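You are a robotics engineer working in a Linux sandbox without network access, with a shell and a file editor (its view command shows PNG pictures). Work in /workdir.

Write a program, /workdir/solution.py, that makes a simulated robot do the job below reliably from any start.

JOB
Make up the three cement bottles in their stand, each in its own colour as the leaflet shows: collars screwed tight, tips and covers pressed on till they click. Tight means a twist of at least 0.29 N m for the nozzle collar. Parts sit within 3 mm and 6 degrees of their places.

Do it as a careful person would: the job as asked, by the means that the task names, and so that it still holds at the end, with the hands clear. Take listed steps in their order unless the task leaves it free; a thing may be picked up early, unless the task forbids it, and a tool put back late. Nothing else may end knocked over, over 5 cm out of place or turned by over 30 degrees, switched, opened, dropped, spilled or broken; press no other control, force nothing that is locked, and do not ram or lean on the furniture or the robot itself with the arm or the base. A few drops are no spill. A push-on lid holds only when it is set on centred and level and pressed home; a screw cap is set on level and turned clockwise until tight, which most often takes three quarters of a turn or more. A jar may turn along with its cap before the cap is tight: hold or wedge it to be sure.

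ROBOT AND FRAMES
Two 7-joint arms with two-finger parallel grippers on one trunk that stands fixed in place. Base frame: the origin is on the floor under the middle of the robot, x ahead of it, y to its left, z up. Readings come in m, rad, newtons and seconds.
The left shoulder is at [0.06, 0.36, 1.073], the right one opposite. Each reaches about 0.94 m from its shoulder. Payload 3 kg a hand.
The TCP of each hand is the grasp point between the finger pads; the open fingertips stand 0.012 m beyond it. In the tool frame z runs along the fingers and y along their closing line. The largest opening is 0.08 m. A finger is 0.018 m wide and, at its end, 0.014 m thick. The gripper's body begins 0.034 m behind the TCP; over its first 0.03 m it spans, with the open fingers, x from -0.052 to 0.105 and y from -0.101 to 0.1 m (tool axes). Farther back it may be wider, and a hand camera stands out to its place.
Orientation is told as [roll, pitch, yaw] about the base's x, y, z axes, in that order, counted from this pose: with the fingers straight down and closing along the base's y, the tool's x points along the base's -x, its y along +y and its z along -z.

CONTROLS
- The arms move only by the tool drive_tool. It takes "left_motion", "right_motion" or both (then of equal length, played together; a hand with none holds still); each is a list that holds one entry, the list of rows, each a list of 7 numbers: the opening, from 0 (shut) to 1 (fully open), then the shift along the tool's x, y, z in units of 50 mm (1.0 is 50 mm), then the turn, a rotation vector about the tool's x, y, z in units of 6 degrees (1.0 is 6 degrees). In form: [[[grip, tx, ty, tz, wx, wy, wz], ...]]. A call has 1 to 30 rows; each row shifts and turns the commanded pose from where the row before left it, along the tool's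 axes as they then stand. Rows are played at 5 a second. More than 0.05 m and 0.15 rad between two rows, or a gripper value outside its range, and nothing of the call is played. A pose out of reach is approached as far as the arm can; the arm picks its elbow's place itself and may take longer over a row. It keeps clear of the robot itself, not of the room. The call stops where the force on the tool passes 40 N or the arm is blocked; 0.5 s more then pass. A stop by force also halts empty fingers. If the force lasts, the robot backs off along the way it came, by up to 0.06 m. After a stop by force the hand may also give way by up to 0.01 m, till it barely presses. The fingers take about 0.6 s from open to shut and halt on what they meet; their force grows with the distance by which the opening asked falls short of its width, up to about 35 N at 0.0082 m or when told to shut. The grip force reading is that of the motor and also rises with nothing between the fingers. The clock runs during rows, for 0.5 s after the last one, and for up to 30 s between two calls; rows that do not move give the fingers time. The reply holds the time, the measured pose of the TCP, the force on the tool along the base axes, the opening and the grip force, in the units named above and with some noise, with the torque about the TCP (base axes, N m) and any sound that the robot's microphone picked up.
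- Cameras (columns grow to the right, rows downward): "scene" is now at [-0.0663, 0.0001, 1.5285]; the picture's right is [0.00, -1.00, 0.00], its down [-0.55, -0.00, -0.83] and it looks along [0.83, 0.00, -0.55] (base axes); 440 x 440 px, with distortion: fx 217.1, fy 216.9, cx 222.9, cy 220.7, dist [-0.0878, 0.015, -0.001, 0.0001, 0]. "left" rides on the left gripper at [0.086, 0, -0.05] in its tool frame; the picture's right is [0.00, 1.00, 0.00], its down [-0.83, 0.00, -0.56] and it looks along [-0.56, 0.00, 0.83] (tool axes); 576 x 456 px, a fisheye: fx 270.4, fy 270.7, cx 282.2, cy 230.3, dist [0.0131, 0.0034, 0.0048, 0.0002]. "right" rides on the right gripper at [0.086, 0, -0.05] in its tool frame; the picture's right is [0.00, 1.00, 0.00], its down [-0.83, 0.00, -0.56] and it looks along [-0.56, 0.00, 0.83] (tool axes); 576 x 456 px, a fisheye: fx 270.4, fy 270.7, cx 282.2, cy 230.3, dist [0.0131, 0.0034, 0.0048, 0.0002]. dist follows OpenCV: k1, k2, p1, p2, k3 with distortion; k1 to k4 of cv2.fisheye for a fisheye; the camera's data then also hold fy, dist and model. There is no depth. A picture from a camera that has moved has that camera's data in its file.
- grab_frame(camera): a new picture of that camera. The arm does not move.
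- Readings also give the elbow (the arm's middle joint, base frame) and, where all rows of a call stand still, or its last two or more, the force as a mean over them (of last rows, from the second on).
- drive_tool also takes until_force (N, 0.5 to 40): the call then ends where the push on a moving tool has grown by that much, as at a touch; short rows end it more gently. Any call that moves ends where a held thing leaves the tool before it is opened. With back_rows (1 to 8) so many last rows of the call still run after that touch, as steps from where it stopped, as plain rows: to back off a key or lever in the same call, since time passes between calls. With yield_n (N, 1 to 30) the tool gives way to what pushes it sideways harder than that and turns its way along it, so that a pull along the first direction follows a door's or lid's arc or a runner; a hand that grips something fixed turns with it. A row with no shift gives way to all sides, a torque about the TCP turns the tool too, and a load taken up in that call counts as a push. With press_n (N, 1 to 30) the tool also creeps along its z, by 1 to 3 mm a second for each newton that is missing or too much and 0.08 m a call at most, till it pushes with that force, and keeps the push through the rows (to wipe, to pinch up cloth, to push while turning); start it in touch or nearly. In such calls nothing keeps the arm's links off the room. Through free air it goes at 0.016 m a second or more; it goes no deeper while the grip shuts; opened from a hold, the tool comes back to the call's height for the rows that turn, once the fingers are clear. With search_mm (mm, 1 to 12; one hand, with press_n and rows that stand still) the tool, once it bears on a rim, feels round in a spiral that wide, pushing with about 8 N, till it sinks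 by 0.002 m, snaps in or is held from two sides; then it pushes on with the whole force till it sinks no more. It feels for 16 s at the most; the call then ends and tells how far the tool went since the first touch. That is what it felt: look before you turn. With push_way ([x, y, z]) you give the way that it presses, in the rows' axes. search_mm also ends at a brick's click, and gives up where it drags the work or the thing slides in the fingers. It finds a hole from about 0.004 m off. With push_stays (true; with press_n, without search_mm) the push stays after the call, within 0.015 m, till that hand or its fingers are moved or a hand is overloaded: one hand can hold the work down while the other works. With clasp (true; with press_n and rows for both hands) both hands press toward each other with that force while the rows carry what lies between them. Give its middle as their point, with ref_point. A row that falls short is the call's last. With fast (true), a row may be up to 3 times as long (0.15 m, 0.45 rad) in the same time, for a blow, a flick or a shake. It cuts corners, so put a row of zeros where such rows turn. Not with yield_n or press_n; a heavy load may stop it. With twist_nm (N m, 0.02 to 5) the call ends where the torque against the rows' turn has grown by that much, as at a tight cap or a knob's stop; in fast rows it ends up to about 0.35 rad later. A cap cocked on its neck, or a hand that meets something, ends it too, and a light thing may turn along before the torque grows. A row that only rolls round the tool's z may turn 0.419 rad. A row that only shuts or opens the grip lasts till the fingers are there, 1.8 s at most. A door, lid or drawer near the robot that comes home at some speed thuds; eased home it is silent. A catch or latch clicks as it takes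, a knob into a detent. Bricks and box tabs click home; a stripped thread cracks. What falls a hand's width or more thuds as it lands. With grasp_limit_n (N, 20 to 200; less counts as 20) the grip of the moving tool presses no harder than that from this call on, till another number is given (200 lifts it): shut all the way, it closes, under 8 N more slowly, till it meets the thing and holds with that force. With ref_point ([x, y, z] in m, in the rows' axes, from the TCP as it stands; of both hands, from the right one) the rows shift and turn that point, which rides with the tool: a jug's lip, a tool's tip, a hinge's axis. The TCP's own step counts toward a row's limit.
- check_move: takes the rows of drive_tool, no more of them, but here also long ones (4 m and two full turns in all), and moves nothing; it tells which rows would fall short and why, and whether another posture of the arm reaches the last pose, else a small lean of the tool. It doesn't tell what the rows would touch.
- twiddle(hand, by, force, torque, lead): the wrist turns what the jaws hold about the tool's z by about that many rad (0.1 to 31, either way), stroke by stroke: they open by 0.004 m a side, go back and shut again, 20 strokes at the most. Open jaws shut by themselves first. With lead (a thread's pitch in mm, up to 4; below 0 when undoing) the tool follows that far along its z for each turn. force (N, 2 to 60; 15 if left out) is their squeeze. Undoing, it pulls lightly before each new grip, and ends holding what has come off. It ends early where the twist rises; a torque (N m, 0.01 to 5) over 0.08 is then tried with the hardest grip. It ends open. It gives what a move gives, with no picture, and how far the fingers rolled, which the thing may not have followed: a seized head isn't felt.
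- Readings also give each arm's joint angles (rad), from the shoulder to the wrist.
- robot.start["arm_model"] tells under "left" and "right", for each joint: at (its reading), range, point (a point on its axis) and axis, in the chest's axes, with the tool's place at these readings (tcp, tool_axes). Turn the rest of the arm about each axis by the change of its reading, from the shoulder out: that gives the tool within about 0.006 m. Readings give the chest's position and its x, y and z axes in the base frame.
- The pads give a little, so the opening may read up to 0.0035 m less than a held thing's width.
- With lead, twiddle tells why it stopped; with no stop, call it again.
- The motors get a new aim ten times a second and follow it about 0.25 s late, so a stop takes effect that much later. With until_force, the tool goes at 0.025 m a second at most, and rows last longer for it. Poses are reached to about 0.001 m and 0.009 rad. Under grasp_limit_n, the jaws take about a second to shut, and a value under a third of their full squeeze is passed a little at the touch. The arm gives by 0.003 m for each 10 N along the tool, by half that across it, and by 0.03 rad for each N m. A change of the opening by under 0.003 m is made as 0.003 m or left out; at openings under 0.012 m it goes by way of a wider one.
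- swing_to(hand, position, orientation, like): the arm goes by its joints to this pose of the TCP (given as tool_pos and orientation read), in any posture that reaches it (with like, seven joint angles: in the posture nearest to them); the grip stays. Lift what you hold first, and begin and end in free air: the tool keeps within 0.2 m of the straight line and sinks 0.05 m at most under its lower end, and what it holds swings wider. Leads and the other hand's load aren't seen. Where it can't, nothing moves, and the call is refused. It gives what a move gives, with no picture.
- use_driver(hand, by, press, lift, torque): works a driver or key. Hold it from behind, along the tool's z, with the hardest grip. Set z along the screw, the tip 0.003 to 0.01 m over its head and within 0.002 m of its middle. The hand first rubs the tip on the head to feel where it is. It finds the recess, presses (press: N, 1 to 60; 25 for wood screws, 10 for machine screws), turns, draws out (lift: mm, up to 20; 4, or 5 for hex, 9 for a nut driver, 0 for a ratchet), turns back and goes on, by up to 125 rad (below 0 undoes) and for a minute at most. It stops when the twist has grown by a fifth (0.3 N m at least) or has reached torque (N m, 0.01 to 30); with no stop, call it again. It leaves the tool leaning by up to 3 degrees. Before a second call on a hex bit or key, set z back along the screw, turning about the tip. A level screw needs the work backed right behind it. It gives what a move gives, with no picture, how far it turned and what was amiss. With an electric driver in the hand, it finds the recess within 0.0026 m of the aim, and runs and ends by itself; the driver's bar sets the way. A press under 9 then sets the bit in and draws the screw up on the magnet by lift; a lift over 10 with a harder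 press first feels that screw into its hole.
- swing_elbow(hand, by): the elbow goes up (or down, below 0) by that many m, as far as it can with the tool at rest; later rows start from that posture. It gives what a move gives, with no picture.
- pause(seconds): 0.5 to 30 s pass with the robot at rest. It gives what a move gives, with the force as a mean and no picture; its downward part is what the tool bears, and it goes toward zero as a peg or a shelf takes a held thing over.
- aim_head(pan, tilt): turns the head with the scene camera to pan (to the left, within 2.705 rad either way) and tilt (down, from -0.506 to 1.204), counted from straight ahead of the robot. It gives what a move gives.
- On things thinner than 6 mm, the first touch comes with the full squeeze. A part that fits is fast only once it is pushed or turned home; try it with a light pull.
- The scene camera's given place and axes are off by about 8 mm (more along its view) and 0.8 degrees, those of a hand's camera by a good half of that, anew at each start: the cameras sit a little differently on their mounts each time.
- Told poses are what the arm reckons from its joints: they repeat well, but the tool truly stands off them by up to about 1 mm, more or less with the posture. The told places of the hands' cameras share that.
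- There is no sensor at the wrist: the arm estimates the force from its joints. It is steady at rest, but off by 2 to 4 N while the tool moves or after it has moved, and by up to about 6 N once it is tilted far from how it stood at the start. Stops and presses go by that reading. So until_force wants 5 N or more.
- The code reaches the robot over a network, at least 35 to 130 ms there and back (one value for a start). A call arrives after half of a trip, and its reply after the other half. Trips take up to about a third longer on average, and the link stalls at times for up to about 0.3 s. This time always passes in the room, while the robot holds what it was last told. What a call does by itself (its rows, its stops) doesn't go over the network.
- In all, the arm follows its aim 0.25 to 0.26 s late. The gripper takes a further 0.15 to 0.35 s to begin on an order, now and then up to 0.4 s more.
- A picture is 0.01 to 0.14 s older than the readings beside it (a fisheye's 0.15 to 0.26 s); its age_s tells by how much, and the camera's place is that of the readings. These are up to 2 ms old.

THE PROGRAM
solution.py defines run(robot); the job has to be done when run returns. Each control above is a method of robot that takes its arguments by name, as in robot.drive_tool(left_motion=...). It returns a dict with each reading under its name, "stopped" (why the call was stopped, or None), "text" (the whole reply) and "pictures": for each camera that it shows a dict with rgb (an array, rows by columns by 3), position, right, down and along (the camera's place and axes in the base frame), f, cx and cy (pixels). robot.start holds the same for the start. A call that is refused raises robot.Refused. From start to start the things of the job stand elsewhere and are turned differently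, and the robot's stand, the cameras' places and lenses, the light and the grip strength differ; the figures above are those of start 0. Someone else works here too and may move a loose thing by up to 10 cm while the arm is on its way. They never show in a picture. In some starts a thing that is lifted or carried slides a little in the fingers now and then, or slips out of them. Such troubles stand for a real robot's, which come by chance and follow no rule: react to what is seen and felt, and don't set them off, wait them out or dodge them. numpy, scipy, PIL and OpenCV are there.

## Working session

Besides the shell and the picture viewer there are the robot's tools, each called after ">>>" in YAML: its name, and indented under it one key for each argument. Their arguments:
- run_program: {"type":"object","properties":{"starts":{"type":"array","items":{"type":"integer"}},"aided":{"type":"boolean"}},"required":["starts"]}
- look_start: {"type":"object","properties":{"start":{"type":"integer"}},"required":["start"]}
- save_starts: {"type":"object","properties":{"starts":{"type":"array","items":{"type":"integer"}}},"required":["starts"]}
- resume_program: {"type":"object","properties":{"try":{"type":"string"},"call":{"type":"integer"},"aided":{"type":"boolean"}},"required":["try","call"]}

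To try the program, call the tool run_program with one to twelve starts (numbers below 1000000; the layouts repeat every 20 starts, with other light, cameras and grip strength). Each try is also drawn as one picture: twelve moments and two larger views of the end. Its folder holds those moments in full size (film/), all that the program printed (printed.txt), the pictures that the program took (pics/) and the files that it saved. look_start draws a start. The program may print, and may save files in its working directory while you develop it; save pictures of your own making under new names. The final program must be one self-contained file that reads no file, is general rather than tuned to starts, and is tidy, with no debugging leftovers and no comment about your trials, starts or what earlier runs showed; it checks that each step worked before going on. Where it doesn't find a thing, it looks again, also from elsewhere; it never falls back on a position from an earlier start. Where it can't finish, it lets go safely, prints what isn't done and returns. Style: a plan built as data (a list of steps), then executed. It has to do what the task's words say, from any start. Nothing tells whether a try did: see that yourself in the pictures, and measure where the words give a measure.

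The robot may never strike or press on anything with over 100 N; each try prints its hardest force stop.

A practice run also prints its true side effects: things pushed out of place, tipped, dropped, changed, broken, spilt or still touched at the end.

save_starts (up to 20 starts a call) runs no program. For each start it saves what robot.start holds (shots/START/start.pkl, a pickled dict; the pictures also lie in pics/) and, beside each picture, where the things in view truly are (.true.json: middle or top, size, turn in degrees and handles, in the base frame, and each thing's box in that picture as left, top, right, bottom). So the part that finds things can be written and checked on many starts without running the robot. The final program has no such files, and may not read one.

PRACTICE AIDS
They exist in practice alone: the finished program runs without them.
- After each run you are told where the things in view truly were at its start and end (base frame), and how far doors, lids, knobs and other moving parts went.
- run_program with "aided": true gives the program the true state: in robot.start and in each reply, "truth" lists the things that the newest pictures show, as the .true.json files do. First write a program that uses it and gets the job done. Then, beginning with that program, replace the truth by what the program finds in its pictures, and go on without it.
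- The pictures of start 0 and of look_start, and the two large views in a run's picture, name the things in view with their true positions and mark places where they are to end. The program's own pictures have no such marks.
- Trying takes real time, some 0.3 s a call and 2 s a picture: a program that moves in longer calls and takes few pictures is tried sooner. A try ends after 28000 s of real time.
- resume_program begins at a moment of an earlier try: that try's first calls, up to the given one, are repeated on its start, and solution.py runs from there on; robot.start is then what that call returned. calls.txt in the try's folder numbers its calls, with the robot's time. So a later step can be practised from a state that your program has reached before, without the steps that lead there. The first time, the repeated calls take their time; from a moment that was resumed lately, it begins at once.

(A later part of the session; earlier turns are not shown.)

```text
   #1236 green cover ok [ 680.2 -235.   735.7] moved 2.2 m 0.96 sh 0.90 err [ 0.1 -0.  -0.3] tilt 0.4/0 yaw -90.0
   grasp green cover right cost 0.06 yaw 45 lean 23 cam -0.39 goal 0 cpu 0.7
   #1251 load False d [-0.9  0.   0.4] rot [ 0.1  0.1 -0. ] m 0.45 sh 0.86 w 12.6 | prior err [-0.1 -0.1 -1.1] tilt 0.4/0 yaw -90.0 | fit err [ 0.6  0.7 -1.1] tilt 0.3/0 yaw -90.0
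   #1258 green tip ok [757.4  55.5 824.1] moved 0.8 m 0.84 sh 0.94 err [-0.8 -0.6 -0.5] tilt 0.8/0 yaw -105.0
   #1258 load False d [-0.6  0.   0. ] rot [ 0.5  0.  -0.2] m 0.48 sh 0.88 w 12.6 | prior err [ 0.6 -0.3 -1. ] tilt 0.1/1 yaw -106.0 | fit err [ 0.9  0.1 -0.8] tilt 0.6/1 yaw -106.0
   #1264 load False d [-0.7  0.1  0.2] rot [ 0.4  0.1 -0.2] m 0.55 sh 0.88 w 12.6 | prior err [-0.1  0.  -0.8] tilt 0.2/1 yaw -106.0 | fit err [ 0.5  0.6 -0.7] tilt 0.6/1 yaw -106.0
      push 7 at [ 0.2  0.1 -4.7] F [-1.1  0.2  4.8] [('green', [0.757, 0.055, 0.772], 0), ('nozzl', [0.757, 0.055, 0.815], 0), ('dispe', [0.757, 0.055, 0.84], 0), ('tip c', [0.757, 0.055, 0.85], 0)]
      push 10 at [-0.   0.3 -4.8] F [-0.4 -0.1  7. ] [('green', [0.757, 0.055, 0.772], 0), ('nozzl', [0.757, 0.055, 0.815], 0), ('dispe', [0.757, 0.055, 0.84], 0), ('tip c', [0.757, 0.055, 0.85], 0)]
      push 12 at [ 0.1  0.4 -5. ] F [-0.3  0.6  9.8] [('green', [0.757, 0.055, 0.772], 0), ('nozzl', [0.757, 0.055, 0.815], 0), ('dispe', [0.757, 0.056, 0.84], 0), ('tip c', [0.757, 0.055, 0.85], 0)]
      push 14 at [ 0.6  0.2 -5. ] F [-0.7 -0.1 13.5] [('green', [0.758, 0.055, 0.772], 0), ('nozzl', [0.758, 0.056, 0.815], 0), ('dispe', [0.758, 0.056, 0.84], 1), ('tip c', [0.757, 0.055, 0.849], 0)]
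   #1270 drive_tool  ['heard: snap']
      push 17 at [-0.  -0.2 -6.2] F [ 0.6  1.7 15.1] [('green', [0.757, 0.055, 0.772], 0), ('nozzl', [0.757, 0.055, 0.815], 0), ('dispe', [0.757, 0.055, 0.84], 0), ('tip c', [0.757, 0.055, 0.848], 0)]
      push 19 at [ 0.3 -0.1 -6.4] F [-0.3  0.1 18.4] [('green', [0.757, 0.055, 0.772], 0), ('nozzl', [0.757, 0.055, 0.815], 0), ('dispe', [0.757, 0.055, 0.84], 0), ('tip c', [0.757, 0.055, 0.848], 0)]
   #1281 green cover ok [757.8  54.9 834.7] moved 2.2 m 0.86 sh 0.92 err [-0.   0.  -0.3] tilt 0.9/1 yaw -105.0
== #1281 t=1521 real 2898 cpu 85: clear the hands
Not done: press the yellow tip on; press the yellow cover on

start 19: the program ran to its end; ended at 1474 s after 1309 calls; force stops 0; side effects: none; picture: runs/030_start19/film.png
truly, at the start (base frame, m): blue-banded bottle middle [0.72, 0.385, 0.766], turned -90.0 degrees; green-banded bottle middle [0.81, 0.33, 0.766], turned -90.0 degrees; yellow-banded bottle middle [0.81, 0.435, 0.766], turned -90.0 degrees; nozzle collar middle [0.83, -0.305, 0.743], turned -90.0 degrees; dispensing tip middle [0.75, -0.235, 0.752], turned -90.0 degrees; tip cover middle [0.68, -0.285, 0.75], turned -90.0 degrees; nozzle collar middle [0.83, -0.185, 0.743], turned -90.0 degrees; dispensing tip middle [0.75, -0.285, 0.752], turned -90.0 degrees; tip cover middle [0.68, -0.235, 0.75], turned -90.0 degrees; nozzle collar middle [0.83, -0.245, 0.743], turned -90.0 degrees; dispensing tip middle [0.75, -0.185, 0.752], turned -90.0 degrees; tip cover middle [0.68, -0.185, 0.75], turned -90.0 degrees; bottle stand middle [0.755, 0.055, 0.742], turned -90.0 degrees; cement bottle board middle [0.75, 0.055, 0.73], turned -90.0 degrees
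truly, at the end (base frame, m): blue-banded bottle middle [0.757, 0.13, 0.772], turned -103.0 degrees; green-banded bottle middle [0.756, 0.054, 0.772], turned -85.0 degrees; yellow-banded bottle middle [0.756, -0.02, 0.772], turned -129.0 degrees; nozzle collar middle [0.757, 0.13, 0.815], turned -148.0 degrees; dispensing tip middle [0.757, 0.13, 0.84], turned -150.0 degrees; tip cover middle [0.757, 0.13, 0.849], turned -105.0 degrees; nozzle collar middle [0.756, 0.054, 0.815], turned -25.0 degrees; dispensing tip middle [0.756, 0.054, 0.84], turned -105.0 degrees; tip cover middle [0.756, 0.054, 0.849], turned -105.0 degrees; nozzle collar middle [0.756, -0.02, 0.815], turned -98.0 degrees; dispensing tip middle [0.756, -0.02, 0.84], turned -16.0 degrees; tip cover middle [0.756, -0.02, 0.849], turned -80.0 degrees; bottle stand middle [0.757, 0.054, 0.742], turned -90.0 degrees
 -6.4] F [ 1.6 -2.5 16.5] [('green', [0.757, 0.054, 0.772], 0), ('nozzl', [0.756, 0.054, 0.815], 0), ('dispe', [0.756, 0.054, 0.84], 0), ('tip c', [0.756, 0.054, 0.848], 0)]
   #1251 green cover ok [755.7  53.9 835.2] moved 0.4 m 0.87 sh 0.94 err [-0.   0.1  0.2] tilt 1.4/1 yaw -105.0
== #1251 t=1409 real 2803 cpu 84: press the yellow cover on
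   grasp yellow cover right cost 0.01 yaw 15 lean 23 cam -0.39 goal 0 cpu 1.2
   #1259 yellow cover ok [ 680.1 -184.7  735.9] moved 0.9 m 0.95 sh 0.91 err [ 0.4  0.4 -0.1] tilt 1.0/0 yaw -90.0
   grasp yellow cover right cost 0.00 yaw 15 lean 23 cam -0.39 goal 0 cpu 1.0
   #1276 load False d [-0.4 -0.   0.6] rot [ 0.2  0.3 -0.1] m 0.54 sh 0.89 w 12.1 | prior err [-0.4  0.6  0.3] tilt 1.0/0 yaw -91.0 | fit err [ 0.3  0.8 -0. ] tilt 1.4/0 yaw -91.0
   #1283 yellow tip ok [756.4 -20.1 824. ] moved 0.4 m 0.83 sh 0.94 err [ 0.3 -0.1 -0.6] tilt 0.3/0 yaw -15.0
   #1283 load False d [ 0.7 -0.2 -0.3] rot [ 0.5  0.1 -0.2] m 0.55 sh 0.86 w 12.1 | prior err [ 0.3  0.1 -0.5] tilt 0.3/1 yaw -76.0 | fit err [-0.3 -0.3 -0.4] tilt 0.3/1 yaw -76.0
   #1291 load False d [ 0.2  0.1 -0.1] rot [-0.2 -0.   0.1] m 0.51 sh 0.87 w 11.9 | prior err [ 0.2  0.8 -0.2] tilt 0.2/1 yaw -79.0 | fit err [-0.   0.8 -0.1] tilt 0.0/1 yaw -79.0
      push 7 at [-0.4  0.1 -4. ] F [ 0.5 -2.1  3.6] [('yello', [0.756, -0.02, 0.772], 0), ('nozzl', [0.756, -0.02, 0.815], 0), ('dispe', [0.756, -0.02, 0.84], 0), ('tip c', [0.756, -0.02, 0.85], 1)]
      push 10 at [-0.6  0.2 -4.2] F [ 0.4 -2.   5.7] [('yello', [0.756, -0.02, 0.772], 0), ('nozzl', [0.756, -0.02, 0.815], 0), ('dispe', [0.756, -0.02, 0.84], 0), ('tip c', [0.756, -0.02, 0.85], 1)]
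      push 12 at [-0.   0.2 -4.4] F [ 0.3 -2.3 10. ] [('yello', [0.756, -0.02, 0.772], 0), ('nozzl', [0.757, -0.02, 0.815], 0), ('dispe', [0.757, -0.02, 0.84], 0), ('tip c', [0.756, -0.02, 0.85], 1)]
   #1296 drive_tool  ['heard: snap']
      push 14 at [-0.8  0.2 -5.5] F [ 0.8 -1.9 10.6] [('yello', [0.756, -0.02, 0.772], 0), ('nozzl', [0.756, -0.02, 0.815], 0), ('dispe', [0.756, -0.02, 0.84], 1), ('tip c', [0.756, -0.02, 0.849], 1)]
      push 16 at [-0.4 -0.3 -5.6] F [ 0.6 -0.9 13.8] [('yello', [0.756, -0.02, 0.772], 0), ('nozzl', [0.756, -0.02, 0.815], 0), ('dispe', [0.756, -0.021, 0.84], 1), ('tip c', [0.756, -0.021, 0.848], 1)]
   #1307 yellow cover ok [756.6 -19.9 834.9] moved 2.3 m 0.88 sh 0.92 err [ 0.7  0.1 -0.1] tilt 0.1/0 yaw -80.0
== #1307 t=1468 real 2931 cpu 90: clear the hands
All three bottles are made up.
```

```bash
cd /workdir; for s in 8 9 10 11 12 13 14 15 16 17 18 19; do echo "--- $s"; grep -n "^[a-z].*: \| NO \|not found\|heard: \(th\|cr\)\|left the tool" runs/030_start$s/printed.txt | grep -v "stand NO \[ 5" | cut -c1-150 | uniq -f1 | head -24; done
```

```text
--- 8
29:   #86 green bottle NO [813.1 329.9 734.5] moved 5.2 m 0.06 sh 0.00 err [59.3 78.1  6.5] tilt 2.2/0 yaw 168.0
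--- 9
179:press the blue tip on: the blue tip keeps shifting in the fingers
214:   #976 drive_tool stopped in row 5 (right hand): the held thing left the tool; the commanded pose is now the []
215:press the yellow tip on: the yellow tip is not between the fingers
220:press the yellow tip on: no hand can get at the yellow tip
240:   #1009 drive_tool stopped in row 6 (right hand): the held thing left the tool; the commanded pose is now the ['heard: thud']
241:press the blue cover on: the blue cover is not between the fingers
--- 10
184:   #861 drive_tool stopped in row 5 (right hand): the held thing left the tool; the commanded pose is now the []
185:press the blue tip on: the blue tip is not between the fingers
--- 11
97:tighten the blue collar: the left hand fell short of its aim
224:press the yellow tip on: the yellow tip keeps shifting in the fingers
308:press the yellow tip on: the yellow tip finds no way on to the yellow collar
343:   #1256 yellow collar NO [767.5  -7.8 804.2] moved 16.1 m 0.23 sh 0.75 err [-1.5 -0.8 -4.2] tilt 8.5/16 yaw -78.0
344:press the yellow tip on: the yellow collar is not where it was
347:   #1264 yellow collar NO [767.2  -7.9 805.1] moved 16.1 m 0.32 sh 0.78 err [-1.6 -0.5 -3.4] tilt 10.6/16 yaw -78.0
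348:press the yellow tip on: the yellow collar is not where it was
355:   #1297 drive_tool stopped in row 6 (right hand): the held thing left the tool; the commanded pose is now the []
356:press the blue cover on: the blue cover is not between the fingers
360:      not found blue cover [([0.72, -0.258, 0.734], 90, 166.0), ([0.68, -0.235, 0.75], 0, -90.0), ([0.68, -0.185, 0.75], 0, -90.0)]
363:press the blue cover on: no hand can get at the blue cover
--- 12
--- 13
92:set the yellow collar on its bottle: the yellow collar sits 1.6 mm and 7 degrees off
297:press the yellow cover on: the yellow cover finds no way on to the yellow tip
--- 14
279:press the yellow cover on: the yellow cover finds no way on to the yellow tip
--- 15
--- 16
99:tighten the blue collar: the left hand fell short of its aim
236:press the yellow tip on: the yellow tip finds no way on to the yellow collar
239:   #1075 yellow collar NO [756.2 -20.8 800.4] moved 0.0 m 0.00 sh 0.06 err [ -8.9  26.2 -34.8] tilt 0.3/1 yaw -93.0
240:press the yellow tip on: the yellow collar is not where it was
243:   #1083 yellow collar NO [756.2 -20.8 800.4] moved 0.0 m 0.00 sh 0.07 err [ 16.1 -16.8 -37.8] tilt 0.3/1 yaw -93.0
244:press the yellow tip on: the yellow collar is not where it was
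247:   #1091 yellow collar NO [756.2 -20.8 800.4] moved 0.0 m 0.00 sh 0.07 err [ -8.9  26.2 -34.8] tilt 0.3/1 yaw -93.0
248:press the yellow tip on: the yellow collar is not where it was
251:   #1099 yellow collar NO [756.2 -20.8 800.4] moved 0.0 m 0.00 sh 0.07 err [ 16.1 -16.8 -36.8] tilt 0.3/1 yaw -93.0
252:press the yellow tip on: the yellow collar is not where it was
255:   #1107 yellow collar NO [756.2 -20.8 800.4] moved 0.0 m 0.00 sh 0.07 err [ -8.9  26.2 -34.8] tilt 0.3/1 yaw -93.0
256:press the yellow tip on: the yellow collar is not where it was
260:clear the hands: the right hand was stopped: stopped in row 6 (right hand): the force on the tool passed its limit at 42 N (the readings are from 
264:   #1112 drive_tool  ['heard: thud', 'stops so far: 1, the hardest at 42 N']
--- 17
2:   #12 stand NO [ 481.9  150.6 1110.5] yaw 30.0 m 0.00 [([0.755, 0.055, 0.742], -90.0)]
92:screw the yellow collar down: the left hand fell short of its aim
261:press the blue tip on: the blue tip finds no way on to the blue collar
264:   #996 blue collar NO [762.6 118.7 799.4] moved 12.7 m 0.07 sh 0.17 err [ 23.5 -32.1 -32.9] tilt 3.3/20 yaw -150.0
265:press the blue tip on: the blue collar is not where it was
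268:   #1004 blue collar NO [753.5 129.4 798.7] moved 2.8 m 0.01 sh 0.08 err [ -9.6  22.3 -33.6] tilt 0.5/20 yaw -150.0
269:press the blue tip on: the blue collar is not where it was
272:   #1012 blue collar NO [754.9 127.1 798.6] moved 2.9 m 0.01 sh 0.10 err [ 15.8 -23.  -33.7] tilt 0.6/20 yaw -150.0
273:press the blue tip on: the blue collar is not where it was
276:   #1020 blue collar NO [754.8 129.5 800.1] moved 1.0 m 0.01 sh 0.07 err [ -9.3  22.5 -32.2] tilt 0.3/20 yaw -150.0
277:press the blue tip on: the blue collar is not where it was
280:   #1028 blue collar NO [753.7 129.  798.6] moved 2.7 m 0.01 sh 0.08 err [ 14.7 -21.1 -33.7] tilt 0.4/20 yaw -150.0
281:press the blue tip on: the blue collar is not where it was
285:clear the hands: the right hand was stopped: stopped in row 6 (right hand): the force on the tool passed its limit at 52 N (the readings are from 
--- 18
32:stand the blue bottle in its pocket: the blue bottle finds no way on to the blue pocket
268:press the yellow tip on: the yellow tip finds no way on to the yellow collar
271:   #1134 yellow collar NO [754.3 -22.3 795.2] moved 5.5 m 0.05 sh 0.23 err [ 13.6 -19.6 -52.1] tilt 2.1/2 yaw -63.0
272:press the yellow tip on: the yellow collar is not where it was
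275:   #1142 yellow collar NO [754.1 -21.7 795.2] moved 5.5 m 0.04 sh 0.22 err [-11.8  24.1 -49. ] tilt 0.6/2 yaw -63.0
276:press the yellow tip on: the yellow collar is not where it was
279:   #1150 yellow collar NO [754.5 -22.3 795.1] moved 5.6 m 0.04 sh 0.23 err [ 13.4 -19.2 -52.2] tilt 0.6/2 yaw -63.0
280:press the yellow tip on: the yellow collar is not where it was
283:   #1158 yellow collar NO [753.7 -22.2 795.5] moved 5.6 m 0.04 sh 0.23 err [-12.2  23.3 -49.8] tilt 1.6/2 yaw -63.0
284:press the yellow tip on: the yellow collar is not where it was
287:   #1166 yellow collar NO [754.1 -21.9 795.6] moved 5.2 m 0.05 sh 0.23 err [ 13.2 -19.1 -51.7] tilt 0.9/2 yaw -63.0
288:press the yellow tip on: the yellow collar is not where it was
--- 19
178:press the blue tip on: the blue tip keeps shifting in the fingers
193:press the blue tip on: the blue tip finds no way on to the blue collar
```

```bash
cd /workdir; short(){ sed -e 's/stopped in row \([0-9]*\) ([a-z]* hand): the force on the tool changed.*\[\]/TOUCH \1/' -e "s/('\(yello\|green\|blue-\)', \[[^]]*\], \([0-9]*\)), //" -e 's/drive_tool //' | cut -c1-200; }; echo 17; sed -n 214,262p runs/030_start17/printed.txt | short; echo 16;  sed -n 196,237p runs/030_start16/printed.txt | short
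```

```text
17
      push 24 at [ 0.8  0.  -4.6] F [-4.  -1.5 24.4] [('nozzl', [0.757, 0.131, 0.815], 0), ('dispe', [0.752, 0.127, 0.842], 24)]
      push 27 at [ 0.9  0.  -4.9] F [-1.7 -1.  29.2] [('nozzl', [0.757, 0.131, 0.815], 0), ('dispe', [0.752, 0.127, 0.842], 24)]
      push 7 at [-1.2  0.7 -3.1] F [-1.2  0.   7. ] [('nozzl', [0.759, 0.131, 0.815], 1), ('dispe', [0.754, 0.127, 0.843], 23)]
      push 10 at [-1.3  0.2 -3.3] F [-2.2  0.2  8.6] [('nozzl', [0.758, 0.131, 0.815], 1), ('dispe', [0.754, 0.127, 0.843], 23)]
      push 12 at [-1.2  0.5 -3.4] F [-1.5  0.5 11. ] [('nozzl', [0.759, 0.131, 0.815], 1), ('dispe', [0.754, 0.127, 0.843], 23)]
      push 14 at [-1.3  0.2 -3.8] F [-1.6  0.8 14. ] [('nozzl', [0.758, 0.131, 0.815], 1), ('dispe', [0.754, 0.127, 0.843], 23)]
      push 17 at [-0.9  0.6 -4.1] F [-2.9 -0.3 17.8] [('nozzl', [0.759, 0.132, 0.815], 2), ('dispe', [0.754, 0.127, 0.842], 23)]
      push 20 at [-1.3  0.2 -4.2] F [-3.2 -0.7 20.9] [('nozzl', [0.759, 0.131, 0.815], 1), ('dispe', [0.754, 0.127, 0.842], 23)]
      push 22 at [-1.3  0.4 -4.3] F [-4.1 -1.2 23.5] [('nozzl', [0.759, 0.131, 0.815], 1), ('dispe', [0.754, 0.127, 0.842], 24)]
      push 24 at [-1.2  0.3 -4.6] F [-5.  -1.8 27.9] [('nozzl', [0.759, 0.131, 0.815], 1), ('dispe', [0.754, 0.127, 0.842], 24)]
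      push 27 at [-0.9  0.6 -4.6] F [-5.7 -2.6 30.4] [('nozzl', [0.759, 0.132, 0.815], 1), ('dispe', [0.754, 0.128, 0.842], 24)]
      push 7 at [ 0.  -0.6 -3.4] F [-2.1 -0.5  5.2] [('nozzl', [0.757, 0.132, 0.815], 1), ('dispe', [0.753, 0.128, 0.843], 23)]
      push 10 at [ 0.  -0.6 -3.6] F [-1.6 -1.1  8.4] [('nozzl', [0.757, 0.132, 0.815], 1), ('dispe', [0.753, 0.128, 0.843], 23)]
      push 12 at [ 0.4 -0.4 -3.7] F [-1.8 -1.5 11.2] [('nozzl', [0.758, 0.132, 0.815], 1), ('dispe', [0.753, 0.128, 0.843], 23)]
      push 14 at [ 0.3 -0.7 -3.9] F [-2.3 -1.8 13.3] [('nozzl', [0.758, 0.132, 0.815], 1), ('dispe', [0.753, 0.128, 0.843], 23)]
      push 17 at [ 0.4 -0.9 -4.2] F [-2.6 -1.2 16.4] [('nozzl', [0.758, 0.132, 0.815], 1), ('dispe', [0.753, 0.128, 0.842], 23)]
      push 20 at [ 0.3 -0.8 -4.3] F [-2.3 -0.9 20.2] [('nozzl', [0.758, 0.132, 0.815], 1), ('dispe', [0.753, 0.128, 0.842], 23)]
      push 22 at [ 0.5 -0.7 -4.3] F [-3.9 -1.3 22.6] [('nozzl', [0.758, 0.132, 0.815], 1), ('dispe', [0.753, 0.128, 0.842], 23)]
      push 24 at [ 0.7 -0.6 -4.4] F [-4.7 -2.  26.7] [('nozzl', [0.758, 0.132, 0.815], 1), ('dispe', [0.753, 0.128, 0.842], 24)]
      push 27 at [ 0.3 -0.  -4.6] F [-3.5 -1.9 29. ] [('nozzl', [0.758, 0.132, 0.815], 1), ('dispe', [0.753, 0.128, 0.842], 24)]
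      push 7 at [-0.5  0.3 -3.5] F [-2.   2.3  7.3] [('nozzl', [0.758, 0.13, 0.815], 1), ('dispe', [0.754, 0.125, 0.843], 22)]
      push 10 at [-0.8  0.1 -3.8] F [-1.2  2.4  9.5] [('nozzl', [0.758, 0.13, 0.815], 1), ('dispe', [0.753, 0.125, 0.843], 22)]
      push 12 at [-0.6  0.7 -3.9] F [-1.8  1.4 12.3] [('nozzl', [0.758, 0.13, 0.815], 1), ('dispe', [0.754, 0.126, 0.843], 23)]
      push 14 at [-0.6  0.7 -3.8] F [-3.3  0.7 15. ] [('nozzl', [0.758, 0.13, 0.815], 1), ('dispe', [0.754, 0.126, 0.842], 23)]
      push 17 at [-0.8  0.2 -4. ] F [-2.2  1.7 17. ] [('nozzl', [0.758, 0.13, 0.815], 1), ('dispe', [0.754, 0.125, 0.842], 23)]
      push 20 at [-0.5  0.6 -4.1] F [-2.4  1.1 20.6] [('nozzl', [0.758, 0.13, 0.815], 1), ('dispe', [0.754, 0.126, 0.842], 23)]
      push 22 at [-0.4  0.9 -4.2] F [-2.9  0.5 23.2] [('nozzl', [0.758, 0.13, 0.815], 1), ('dispe', [0.754, 0.126, 0.842], 23)]
      push 24 at [-0.5  0.8 -4.3] F [-3.3  1.5 26. ] [('nozzl', [0.758, 0.13, 0.815], 0), ('dispe', [0.754, 0.126, 0.842], 23)]
      push 27 at [-0.2  1.1 -4.7] F [-3.9  1.5 29.3] [('nozzl', [0.758, 0.131, 0.815], 1), ('dispe', [0.754, 0.126, 0.842], 23)]
      push 7 at [ 0.1  0.2 -3.3] F [-2.8 -1.   6.5] [('nozzl', [0.759, 0.132, 0.816], 2), ('dispe', [0.754, 0.129, 0.843], 22)]
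      push 10 at [ 0.   0.1 -3.4] F [-2.6 -1.7  8.9] [('nozzl', [0.759, 0.132, 0.815], 2), ('dispe', [0.754, 0.128, 0.843], 22)]
      push 12 at [ 0.2 -0.4 -3.5] F [-3.7  0.9 11.7] [('nozzl', [0.759, 0.132, 0.815], 1), ('dispe', [0.755, 0.128, 0.843], 23)]
      push 14 at [ 0.  -0.  -3.6] F [-3.3 -1.2 15. ] [('nozzl', [0.759, 0.132, 0.815], 1), ('dispe', [0.754, 0.128, 0.843], 23)]
      push 17 at [-0.3 -0.1 -3.9] F [-3.8 -2.2 18.3] [('nozzl', [0.759, 0.132, 0.815], 1), ('dispe', [0.754, 0.128, 0.842], 23)]
      push 20 at [-0.2 -0.4 -4. ] F [-4.5 -2.3 20.9] [('nozzl', [0.759, 0.132, 0.815], 1), ('dispe', [0.754, 0.128, 0.842], 23)]
      push 22 at [ 0.1 -0.3 -4. ] F [-5.7 -2.6 24.7] [('nozzl', [0.759, 0.132, 0.815], 1), ('dispe', [0.755, 0.128, 0.842], 23)]
      push 24 at [-0.2 -0.5 -4.7] F [-5.1 -3.4 26.6] [('nozzl', [0.759, 0.132, 0.815], 1), ('dispe', [0.754, 0.128, 0.842], 23)]
      push 27 at [ 0.  -0.4 -4.8] F [-5.9 -4.2 30.6] [('nozzl', [0.759, 0.132, 0.815], 1), ('dispe', [0.755, 0.128, 0.842], 23)]
      push 7 at [-0.1 -0.3 -3.3] F [-0.4  1.   5.3] [('nozzl', [0.757, 0.129, 0.815], 1), ('dispe', [0.753, 0.125, 0.843], 22)]
      push 10 at [-0.1  0.1 -3.6] F [-1.  -0.1  8.7] [('nozzl', [0.757, 0.13, 0.815], 1), ('dispe', [0.752, 0.126, 0.843], 22)]
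      push 12 at [ 0.   0.6 -3.8] F [-1.8  0.7 11.7] [('nozzl', [0.757, 0.13, 0.815], 1), ('dispe', [0.753, 0.126, 0.843], 22)]
      push 14 at [-0.1  1.  -4.1] F [-1.1  0.1 13.5] [('nozzl', [0.757, 0.13, 0.815], 1), ('dispe', [0.752, 0.126, 0.842], 22)]
      push 17 at [ 0.2  0.9 -4.3] F [ 0.   0.3 16.3] [('nozzl', [0.757, 0.13, 0.815], 0), ('dispe', [0.753, 0.126, 0.842], 22)]
      push 20 at [-0.1  0.6 -4.3] F [ 0.6  0.8 19.1] [('nozzl', [0.757, 0.13, 0.815], 0), ('dispe', [0.753, 0.126, 0.842], 23)]
      push 22 at [ 0.   0.8 -4.4] F [ 0.4  1.8 21.4] [('nozzl', [0.758, 0.13, 0.815], 0), ('dispe', [0.753, 0.126, 0.842], 23)]
      push 24 at [ 0.2  1.  -4.5] F [ 0.1  1.3 24. ] [('nozzl', [0.758, 0.131, 0.815], 0), ('dispe', [0.753, 0.126, 0.842], 23)]
      push 27 at [ 0.   0.8 -4.6] F [ 0.5  1.8 28.1] [('nozzl', [0.758, 0.13, 0.815], 0), ('dispe', [0.753, 0.126, 0.842], 23)]
press the blue tip on: the blue tip finds no way on to the blue collar
== #988 t=1175 real 2280 cpu 60: back off
16
   #962 load True d [ 0.4 -0.2 -1.5] rot [ 0.6 -0.2 -0.2] m 0.34 sh 0.70 w 11.0 | prior err [ 0.4  0.8 -1.4] tilt 2.2/0 yaw -90.0 | fit err [ 0.4 -0.3 -0.2] tilt 2.3/0 yaw -90.0
   #969 yellow collar ok [756.2 -20.8 800.4] moved 1.4 m 0.95 sh 0.88 err [0.1 0.2 0.2] tilt 0.3/0 yaw -92.0
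   #969 load True d [-1.1 -0.   0.9] rot [ 2.7  0.1 -1. ] m 0.22 sh 0.68 w 10.8 | prior err [-0.4 -0.3  0.2] tilt 0.1/2 yaw -123.0 | fit err [ 0.4  1.1 -0.2] tilt 3.0/2 yaw -123.0
   #978 load True d [-2.8  0.   2.4] rot [-0.8  0.4  0.3] m 0.27 sh 0.72 w 10.8 | prior err [ 0.8  1.8 -0.4] tilt 0.5/4 yaw -123.0 | fit err [ 3.9  3.4 -1.7] tilt 1.0/4 yaw -123.0
   #986 load True d [-1.  -0.   0.8] rot [-0.1  0.2  0.1] m 0.26 sh 0.73 w 10.8 | prior err [ 4.   3.6 -1.8] tilt 0.3/3 yaw -123.0 | fit err [ 5.1  4.2 -2.2] tilt 0.3/3 yaw -123.0
   #995 load False d [-0.8  0.2  0.6] rot [-0.3  0.2  0.1] m 0.30 sh 0.74 w 10.8 | prior err [ 5.3  3.6 -2.5] tilt 0.3/3 yaw -123.0 | fit err [ 6.2  4.2 -2.8] tilt 0.6/3 yaw -123.0
      push 7 at [-1.2 -0.4 -7.1] F [0.1 0.9 0.5] [('nozzl', [0.756, -0.021, 0.815], 0), ('dispe', [0.75, -0.025, 0.842], 3)]
      push 10 at [-0.9 -0.5 -8. ] F [-0.1  1.   3.2] [('nozzl', [0.757, -0.021, 0.815], 0), ('dispe', [0.75, -0.025, 0.841], 3)]
      push 12 at [-0.8 -0.6 -8.2] F [0.2 1.3 6.5] [('nozzl', [0.757, -0.021, 0.815], 0), ('dispe', [0.75, -0.025, 0.841], 3)]
      push 14 at [-0.8 -0.6 -8.2] F [0.  1.3 9.2] [('nozzl', [0.757, -0.021, 0.815], 0), ('dispe', [0.75, -0.025, 0.841], 3)]
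      push 17 at [-0.5 -0.7 -8.3] F [-0.3  1.2 13.8] [('nozzl', [0.757, -0.021, 0.815], 0), ('dispe', [0.75, -0.025, 0.841], 3)]
      push 20 at [-0.5 -0.7 -8.4] F [-0.3  1.1 16.5] [('nozzl', [0.757, -0.021, 0.815], 0), ('dispe', [0.75, -0.025, 0.841], 3)]
      push 22 at [-0.6 -0.8 -9. ] F [-0.9  1.1 20. ] [('nozzl', [0.757, -0.021, 0.815], 0), ('dispe', [0.75, -0.026, 0.84], 3)]
      push 24 at [ -0.6  -0.8 -10. ] F [-2.1  0.5 21.8] [('nozzl', [0.758, -0.02, 0.815], 1), ('dispe', [0.749, -0.026, 0.839], 11)]
      push 27 at [ -1.   -0.8 -11.8] F [-4.1 -0.1 23.1] [('nozzl', [0.759, -0.02, 0.815], 1), ('dispe', [0.746, -0.028, 0.838], 24)]
      push 30 at [ -0.9  -0.8 -11.9] F [-5.4 -0.5 26.9] [('nozzl', [0.759, -0.02, 0.815], 1), ('dispe', [0.746, -0.028, 0.838], 25)]
      push 7 at [-1.  -0.6 -6.4] F [-0.3  1.8  1.2] [('nozzl', [0.758, -0.02, 0.815], 0), ('dispe', [0.745, -0.027, 0.843], 24)]
      push 10 at [-0.9 -0.5 -8.9] F [-0.4  2.3  1.1] [('nozzl', [0.758, -0.02, 0.815], 0), ('dispe', [0.745, -0.027, 0.841], 24)]
      push 12 at [ -1.4  -0.7 -11.4] F [-0.2  1.9  1. ] [('nozzl', [0.758, -0.02, 0.815], 0), ('dispe', [0.744, -0.027, 0.838], 24)]
      push 14 at [ -1.1  -0.6 -11.6] F [-0.6  1.3  4.4] [('nozzl', [0.758, -0.02, 0.815], 0), ('dispe', [0.744, -0.027, 0.838], 24)]
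      push 17 at [ -1.3  -0.7 -11.8] F [-0.4  1.1  8.2] [('nozzl', [0.758, -0.02, 0.815], 0), ('dispe', [0.744, -0.027, 0.838], 24)]
      push 20 at [ -1.   -0.5 -11.9] F [-1.   0.7 11. ] [('nozzl', [0.758, -0.02, 0.815], 0), ('dispe', [0.744, -0.027, 0.838], 24)]
      push 22 at [ -1.3  -0.6 -12. ] F [-1.5  1.  15.1] [('nozzl', [0.758, -0.02, 0.815], 0), ('dispe', [0.744, -0.028, 0.837], 25)]
      push 24 at [ -1.2  -0.3 -12.1] F [-2.2  0.2 18.2] [('nozzl', [0.758, -0.02, 0.815], 0), ('dispe', [0.744, -0.027, 0.837], 25)]
      push 27 at [ -1.   -0.4 -12.2] F [-2.9 -0.1 20.9] [('nozzl', [0.758, -0.02, 0.815], 0), ('dispe', [0.745, -0.027, 0.837], 25)]
      push 30 at [ -1.2  -0.4 -12.3] F [-3.2 -0.5 25.3] [('nozzl', [0.758, -0.02, 0.815], 0), ('dispe', [0.744, -0.027, 0.837], 25)]
      push 7 at [-0.8 -0.3 -6.2] F [0.2 0.9 4.3] [('nozzl', [0.758, -0.02, 0.815], 0), ('dispe', [0.748, -0.027, 0.844], 24)]
      push 10 at [-1.6 -0.4 -6.2] F [0.4 1.  6.7] [('nozzl', [0.758, -0.02, 0.815], 0), ('dispe', [0.747, -0.027, 0.843], 24)]
      push 12 at [-1.4 -0.1 -6.4] F [0.2 0.5 9.6] [('nozzl', [0.758, -0.02, 0.815], 0), ('dispe', [0.748, -0.027, 0.843], 24)]
      push 14 at [-1.2 -0.3 -6.6] F [-0.6  1.  14.2] [('nozzl', [0.758, -0.02, 0.815], 0), ('dispe', [0.748, -0.027, 0.843], 25)]
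      push 17 at [-0.8 -0.4 -6.7] F [-1.5  0.6 17.2] [('nozzl', [0.759, -0.02, 0.815], 1), ('dispe', [0.748, -0.027, 0.843], 25)]
      push 20 at [-1.2 -0.6 -6.9] F [-1.1  1.  19.5] [('nozzl', [0.758, -0.02, 0.815], 0), ('dispe', [0.748, -0.027, 0.843], 25)]
      push 22 at [-0.8 -0.4 -6.9] F [-2.2  0.2 24.1] [('nozzl', [0.759, -0.02, 0.815], 1), ('dispe', [0.748, -0.027, 0.843], 25)]
      push 24 at [-1.2 -0.3 -7.4] F [-2.2  0.1 25.6] [('nozzl', [0.759, -0.02, 0.815], 1), ('dispe', [0.748, -0.027, 0.842], 27)]
      push 27 at [ -2.7  -0.9 -15.2] F [-3.4 -1.5 20. ] [('nozzl', [0.759, -0.019, 0.815], 1), ('dispe', [0.743, -0.029, 0.833], 48)]
      push 30 at [ -2.5  -0.8 -15.3] F [-4.3 -1.9 24.7] [('nozzl', [0.76, -0.019, 0.815], 2), ('dispe', [0.744, -0.029, 0.833], 49)]
      push 7 at [0.4 0.5 3.3] F [-1.8 -2.7 20.8] [('nozzl', [0.76, -0.017, 0.834], 3), ('dispe', [0.744, -0.027, 0.852], 49)]
      push 7 at [-0.5  0.3  2.9] F [-5.2 -0.8 24.4] [('nozzl', [0.761, -0.019, 0.834], 2), ('dispe', [0.745, -0.03, 0.851], 48)]
      push 7 at [0.9 0.4 3.4] F [-4.6  0.4 27.7] [('nozzl', [0.763, -0.017, 0.834], 3), ('dispe', [0.746, -0.027, 0.852], 49)]
      push 7 at [ 0.  -0.4  2.4] F [-6.1 -0.1 26.7] [('nozzl', [0.76, -0.02, 0.833], 1), ('dispe', [0.743, -0.031, 0.851], 49)]
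press the yellow tip on: the yellow tip finds no way on to the yellow collar
== #1068 t=1242 real 2452 cpu 73: back off
```

```bash
cd /workdir; cat > dev/short.sh <<'E'
#!/bin/bash
sed -e 's/stopped in row \([0-9]*\) ([a-z]* hand): the force on the tool changed.*\[\]/TOUCH \1/' -e "s/('\(yello\|green\|blue-\)', \[[^]]*\], \([0-9]*\)), //" -e 's/drive_tool //' | awk '/^ *push/ {if (n++<1) print; next} {n=0; print}' | cut -c1-190
E
chmod +x dev/short.sh; echo 17; sed -n 195,207p runs/030_start17/printed.txt | dev/short.sh; echo 18; sed -n 195,268p runs/030_start18/printed.txt | grep -A100 "yellow tip on" | dev/short.sh | head -14; echo 11;  sed -n 210,240p runs/030_start11/printed.txt | dev/short.sh; echo 13; grep -A12 "== .*yellow cover on" runs/030_start13/printed.txt | head -12 | dev/short.sh;  echo 14; grep -A12 "== .*yellow cover on" runs/030_start14/printed.txt | head -12 | dev/short.sh
```

```text
17
   #879 blue collar ok [755.6 129.2 800.6] moved 0.8 m 0.93 sh 0.92 err [-0.5  0.2  0.3] tilt 0.2/0 yaw -145.0
   #879 load False d [ 0.3  0.1 -1. ] rot [ 0.  -0.1 -0. ] m 0.53 sh 0.76 w 11.1 | prior err [-0.3  0.3 -1.3] tilt 0.2/1 yaw -150.0 | fit err [-1.   0.  -0.5] tilt 0.1/1 yaw -150.0
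   #888 load False d [ 0.3  0.1 -1. ] rot [-0. -0.  0.] m 0.54 sh 0.76 w 11.1 | prior err [-0.   0.4 -0.9] tilt 0.2/1 yaw -150.0 | fit err [-0.7  0.2 -0.1] tilt 0.2/1 yaw -150.0
      push 7 at [-0.9 -0.4 -1.3] F [-2.1  1.3  7.6] [('nozzl', [0.756, 0.129, 0.815], 0), ('dispe', [0.755, 0.129, 0.847], 0)]
18
== #988 t=1189 real 2120 cpu 66: press the yellow tip on
   grasp yellow tip right cost 0.23 yaw 90 lean 23 cam -0.39 goal 0 cpu 1.0
   #996 yellow tip ok [ 750.2 -184.7  735.7] moved 1.8 m 0.85 sh 0.81 err [0.2 0.2 0.1] tilt 0.3/0 yaw -90.0
   grasp yellow tip right cost 0.13 yaw 90 lean 23 cam -0.39 goal 0 cpu 0.9
   #1014 load False d [-0.2 -0.   0.4] rot [ 0.2  0.1 -0.1] m 0.36 sh 0.72 w 10.9 | prior err [-0.2  0.4 -0.3] tilt 0.3/0 yaw -90.0 | fit err [-0.3  0.7 -0.6] tilt 0.2/0 yaw -90.0
   #1021 yellow collar ok [756.7 -20.6 799.9] moved 1.4 m 0.97 sh 0.89 err [-0.4  0.3 -0.4] tilt 0.7/0 yaw -64.0
   #1021 load True d [-1.9 -0.3  2.1] rot [ 2.3  0.3 -1. ] m 0.26 sh 0.62 w 10.9 | prior err [ 0.1 -0.   0.2] tilt 0.1/0 yaw -150.0 | fit err [ 2.2  1.6 -1. ] tilt 2.6/0 yaw -150.0
   #1027 load True d [-0.8 -0.   0.9] rot [ 1.2  0.  -0.5] m 0.28 sh 0.62 w 10.9 | prior err [ 2.3  2.4 -1.7] tilt 0.2/2 yaw -150.0 | fit err [ 3.1  3.3 -2.2] tilt 1.5/2 yaw -150.0
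   #1036 load True d [-1.1 -0.   0.8] rot [-0.7  0.1  0.3] m 0.31 sh 0.61 w 10.9 | prior err [ 2.8  2.7 -1.4] tilt 0.4/4 yaw -150.0 | fit err [ 4.1  3.2 -1.7] tilt 0.7/4 yaw -150.0
   #1045 load False d [-0.8 -0.   0.8] rot [-0.2  0.1  0.1] m 0.34 sh 0.62 w 10.9 | prior err [ 4.7  3.4 -1.9] tilt 0.3/3 yaw -149.0 | fit err [ 5.6  3.9 -2.3] tilt 0.5/3 yaw -149.0
      push 7 at [ 0.1  0.3 -1.9] F [-0.2  1.5  7.9] [('nozzl', [0.757, -0.021, 0.815], 0), ('dispe', [0.752, -0.024, 0.847], 3)]
press the yellow tip on: the yellow tip finds no way on to the yellow collar
11
   #962  ['heard: snap']
      push 14 at [-1.5  0.1 -7.1] F [ 0.   2.6 13. ] [('nozzl', [0.757, 0.053, 0.815], 1), ('dispe', [0.756, 0.054, 0.84], 4)]
   #972 green tip ok [756.8  53.9 823.3] moved 0.5 m 0.84 sh 0.90 err [-0.4  0.6 -1.3] tilt 2.5/3 yaw -151.0
== #972 t=1182 real 2195 cpu 64: press the yellow tip on
   grasp yellow tip right cost 0.13 yaw 75 lean 23 cam -0.39 goal 0 cpu 0.9
   #980 yellow tip ok [ 749.8 -183.7  735.5] moved 1.7 m 0.89 sh 0.81 err [-0.3  0.9 -0.1] tilt 1.7/0 yaw -90.0
   grasp yellow tip right cost 0.11 yaw 75 lean 23 cam -0.39 goal 0 cpu 0.9
   #993 load False d [-0.5 -0.2  0.3] rot [ 0.3  0.1 -0.1] m 0.45 sh 0.66 w 10.7 | prior err [-0.6  0.9 -0.9] tilt 1.6/0 yaw -90.0 | fit err [-0.3  1.4 -0.9] tilt 1.6/0 yaw -90.0
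   #1000 yellow collar ok [757.3 -20.5 799.9] moved 0.4 m 0.90 sh 0.88 err [-0.   0.3 -0.3] tilt 1.3/0 yaw -78.0
   #1000 load False d [ 0.2  0.  -0.3] rot [-0.1  0.2  0. ] m 0.42 sh 0.66 w 10.7 | prior err [-0.   0.4 -1.2] tilt 0.1/2 yaw -134.0 | fit err [-0.3  0.2 -1. ] tilt 0.2/2 yaw -134.0
   #1009 load True d [-2.7 -0.5  2.2] rot [ 2.9  0.2 -1.2] m 0.30 sh 0.55 w 10.7 | prior err [-0.1  0.3 -0.9] tilt 0.1/2 yaw -135.0 | fit err [ 2.6  2.3 -2. ] tilt 3.3/2 yaw -135.0
   #1014 load True d [ 0.7  0.5 -0.9] rot [-3.   0.1  1.2] m 0.46 sh 0.72 w 10.7 | prior err [ 1.7  4.1 -1.5] tilt 0.5/4 yaw -119.0 | fit err [ 1.4  3.  -1. ] tilt 3.6/4 yaw -119.0
   #1019 load True d [-1.4 -0.4  1.5] rot [ 2.7  0.1 -1.1] m 0.35 sh 0.57 w 10.7 | prior err [ 1.5  1.3 -1.7] tilt 0.1/1 yaw -135.0 | fit err [ 2.9  2.6 -2.6] tilt 3.0/1 yaw -135.0
press the yellow tip on: the yellow tip keeps shifting in the fingers
== #1020 t=1235 real 2361 cpu 69: back off
== #1021 t=1237 real 2364 cpu 69: press the yellow tip on
   #1028 yellow collar ok [757.3 -20.1 799.9] moved 0.5 m 0.93 sh 0.87 err [ 0.1  0.6 -0.3] tilt 1.6/0 yaw -78.0
   #1028 load False d [ 0.5  0.2 -0.6] rot [-2.5  0.1  1. ] m 0.41 sh 0.72 w 10.7 | prior err [ 2.5  4.5 -2.4] tilt 0.2/3 yaw -119.0 | fit err [ 2.4  3.7 -2.1] tilt 2.5/3 yaw -119.0
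   #1033 load True d [ 1.2  0.3 -1.2] rot [-2.7  0.1  1.1] m 0.46 sh 0.72 w 10.7 | prior err [ 2.7  4.1 -2.1] tilt 0.2/3 yaw -119.0 | fit err [ 1.9  2.6 -1.5] tilt 2.7/3 yaw -119.0
   #1042 load True d [-2.3  0.3  2.3] rot [-2.9  0.2  1.2] m 0.39 sh 0.61 w 10.7 | prior err [ 2.8  2.  -1.7] tilt 0.3/1 yaw -135.0 | fit err [ 5.7  2.9 -3. ] tilt 3.5/1 yaw -135.0
   #1048 load True d [-1.7 -0.4  1.6] rot [ 4.6  0.2 -1.9] m 0.33 sh 0.61 w 10.7 | prior err [ 4.6  3.1 -2.7] tilt 0.2/3 yaw -135.0 | fit err [ 6.1  5.1 -3.6] tilt 4.9/3 yaw -135.0
press the yellow tip on: the yellow tip keeps shifting in the fingers
== #1049 t=1263 real 2444 cpu 72: back off
== #1050 t=1265 real 2448 cpu 72: press the yellow tip on
   #1057 yellow collar ok [757.2 -20.5 800. ] moved 0.4 m 0.87 sh 0.84 err [-0.2  0.3 -0.3] tilt 1.7/0 yaw -78.0
   #1057 load False d [ 0.1 -0.2 -0.3] rot [ 0.5  0.3 -0.2] m 0.42 sh 0.62 w 10.7 | prior err [ 6.6  5.  -3.4] tilt 0.4/2 yaw -134.0 | fit err [ 6.6  4.9 -3.2] tilt 1.0/2 yaw -134.0
   #1066 load False d [ 0.3 -0.1 -0.1] rot [ 0.4  0.1 -0.1] m 0.35 sh 0.64 w 10.7 | prior err [ 6.2  5.2 -3.8] tilt 0.3/2 yaw -134.0 | fit err [ 6.   5.  -3.8] tilt 0.4/2 yaw -134.0
      push 7 at [-0.8 -0.3 -7. ] F [-0.9  1.5  0.9] [('nozzl', [0.757, -0.021, 0.815], 0), ('dispe', [0.749, -0.026, 0.843], 2)]
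13
== #1144 t=1312 real 2457 cpu 91: press the yellow cover on
   grasp yellow cover right cost 0.01 yaw 15 lean 23 cam -0.39 goal 0 cpu 1.4
   #1152 yellow cover ok [ 679.5 -185.8  736.4] moved 1.9 m 0.91 sh 0.83 err [-0.2 -0.8  0.4] tilt 1.2/0 yaw -90.0
   grasp yellow cover right cost 0.00 yaw 15 lean 23 cam -0.39 goal 0 cpu 1.2
   #1168 load False d [-0.9 -0.2  0.7] rot [ 0.1 -0.1 -0. ] m 0.51 sh 0.81 w 12.0 | prior err [ 0.1 -0.3 -0.2] tilt 1.3/0 yaw -90.0 | fit err [ 1.2 -0.2 -0.4] tilt 1.1/0 yaw -90.0
   #1175 yellow tip ok [758.9 -21.6 823.1] moved 1.5 m 0.83 sh 0.87 err [ 0.9 -0.5 -1.5] tilt 0.2/1 yaw -105.0
   #1175 load True d [-5.1  0.3  4.3] rot [-0.2  0.1  0.1] m 0.60 sh 0.81 w 12.0 | prior err [-0.1 -0.7  0.8] tilt 0.2/1 yaw -90.0 | fit err [ 6.   1.2 -1.1] tilt 0.3/1 yaw -90.0
   #1183 load True d [-1.3  0.   0.8] rot [ 0.3 -0.2 -0.1] m 0.58 sh 0.83 w 12.0 | prior err [ 5.7  1.2 -1.1] tilt 0.5/1 yaw -91.0 | fit err [ 7.1  1.7 -1.3] tilt 0.7/1 yaw -91.0
   #1189 load False d [-0.  0. -0.] rot [-0.2 -0.2  0.1] m 0.56 sh 0.83 w 12.0 | prior err [ 7.6  1.4 -1.2] tilt 0.0/1 yaw -90.0 | fit err [ 7.6  1.3 -1.2] tilt 0.3/1 yaw -90.0
   #1190 TOUCH 6
      push 7 at [-1.4 -0.8 -5.8] F [ 1.7 -0.6  2.5] [('nozzl', [0.758, -0.021, 0.815], 0), ('dispe', [0.758, -0.021, 0.84], 1), ('tip c', [0.749, -0.024, 0.849], 1)]
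14
== #1104 t=1305 real 2436 cpu 80: press the yellow cover on
   grasp yellow cover right cost 0.01 yaw 15 lean 23 cam -0.39 goal 0 cpu 1.2
   #1112 yellow cover ok [ 681.  -185.1  736. ] moved 0.7 m 0.96 sh 0.96 err [0.9 0.1 0. ] tilt 0.6/0 yaw -90.0
   grasp yellow cover right cost 0.00 yaw 15 lean 23 cam -0.39 goal 0 cpu 1.3
   #1130 load False d [ 0.8  0.  -0.7] rot [ 0.2 -0.5 -0.1] m 0.62 sh 0.95 w 11.9 | prior err [0.6 0.1 0.4] tilt 0.2/0 yaw -91.0 | fit err [-0.5 -0.   0.7] tilt 0.4/0 yaw -91.0
   #1137 yellow tip ok [757.5 -20.2 823.9] moved 0.7 m 0.84 sh 0.95 err [ 1.4 -0.1 -0.7] tilt 0.6/1 yaw -134.0
   #1137 load True d [-2.6 -0.   2. ] rot [ 0.8  0.2 -0.3] m 0.52 sh 0.93 w 11.9 | prior err [0.9 0.6 0.4] tilt 0.2/0 yaw -91.0 | fit err [ 4.   1.6 -0.4] tilt 0.9/0 yaw -91.0
   #1146 load True d [-2.4  0.3  1.9] rot [-0.7  0.3  0.3] m 0.50 sh 0.94 w 11.9 | prior err [ 3.2  1.9 -1.4] tilt 0.3/1 yaw -77.0 | fit err [ 5.8  3.5 -2.1] tilt 0.9/1 yaw -77.0
   #1155 load False d [-0.3  0.   0.2] rot [-0.1  0.   0. ] m 0.52 sh 0.94 w 11.9 | prior err [ 6.4  3.1 -2. ] tilt 0.3/1 yaw -77.0 | fit err [ 6.8  3.3 -2.1] tilt 0.4/1 yaw -77.0
   #1156 TOUCH 7
      push 7 at [-0.2 -0.6 -6.2] F [0.9 0.6 1.4] [('nozzl', [0.758, -0.02, 0.816], 1), ('dispe', [0.758, -0.019, 0.841], 2), ('tip c', [0.749, -0.024, 0.849], 1)]
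```

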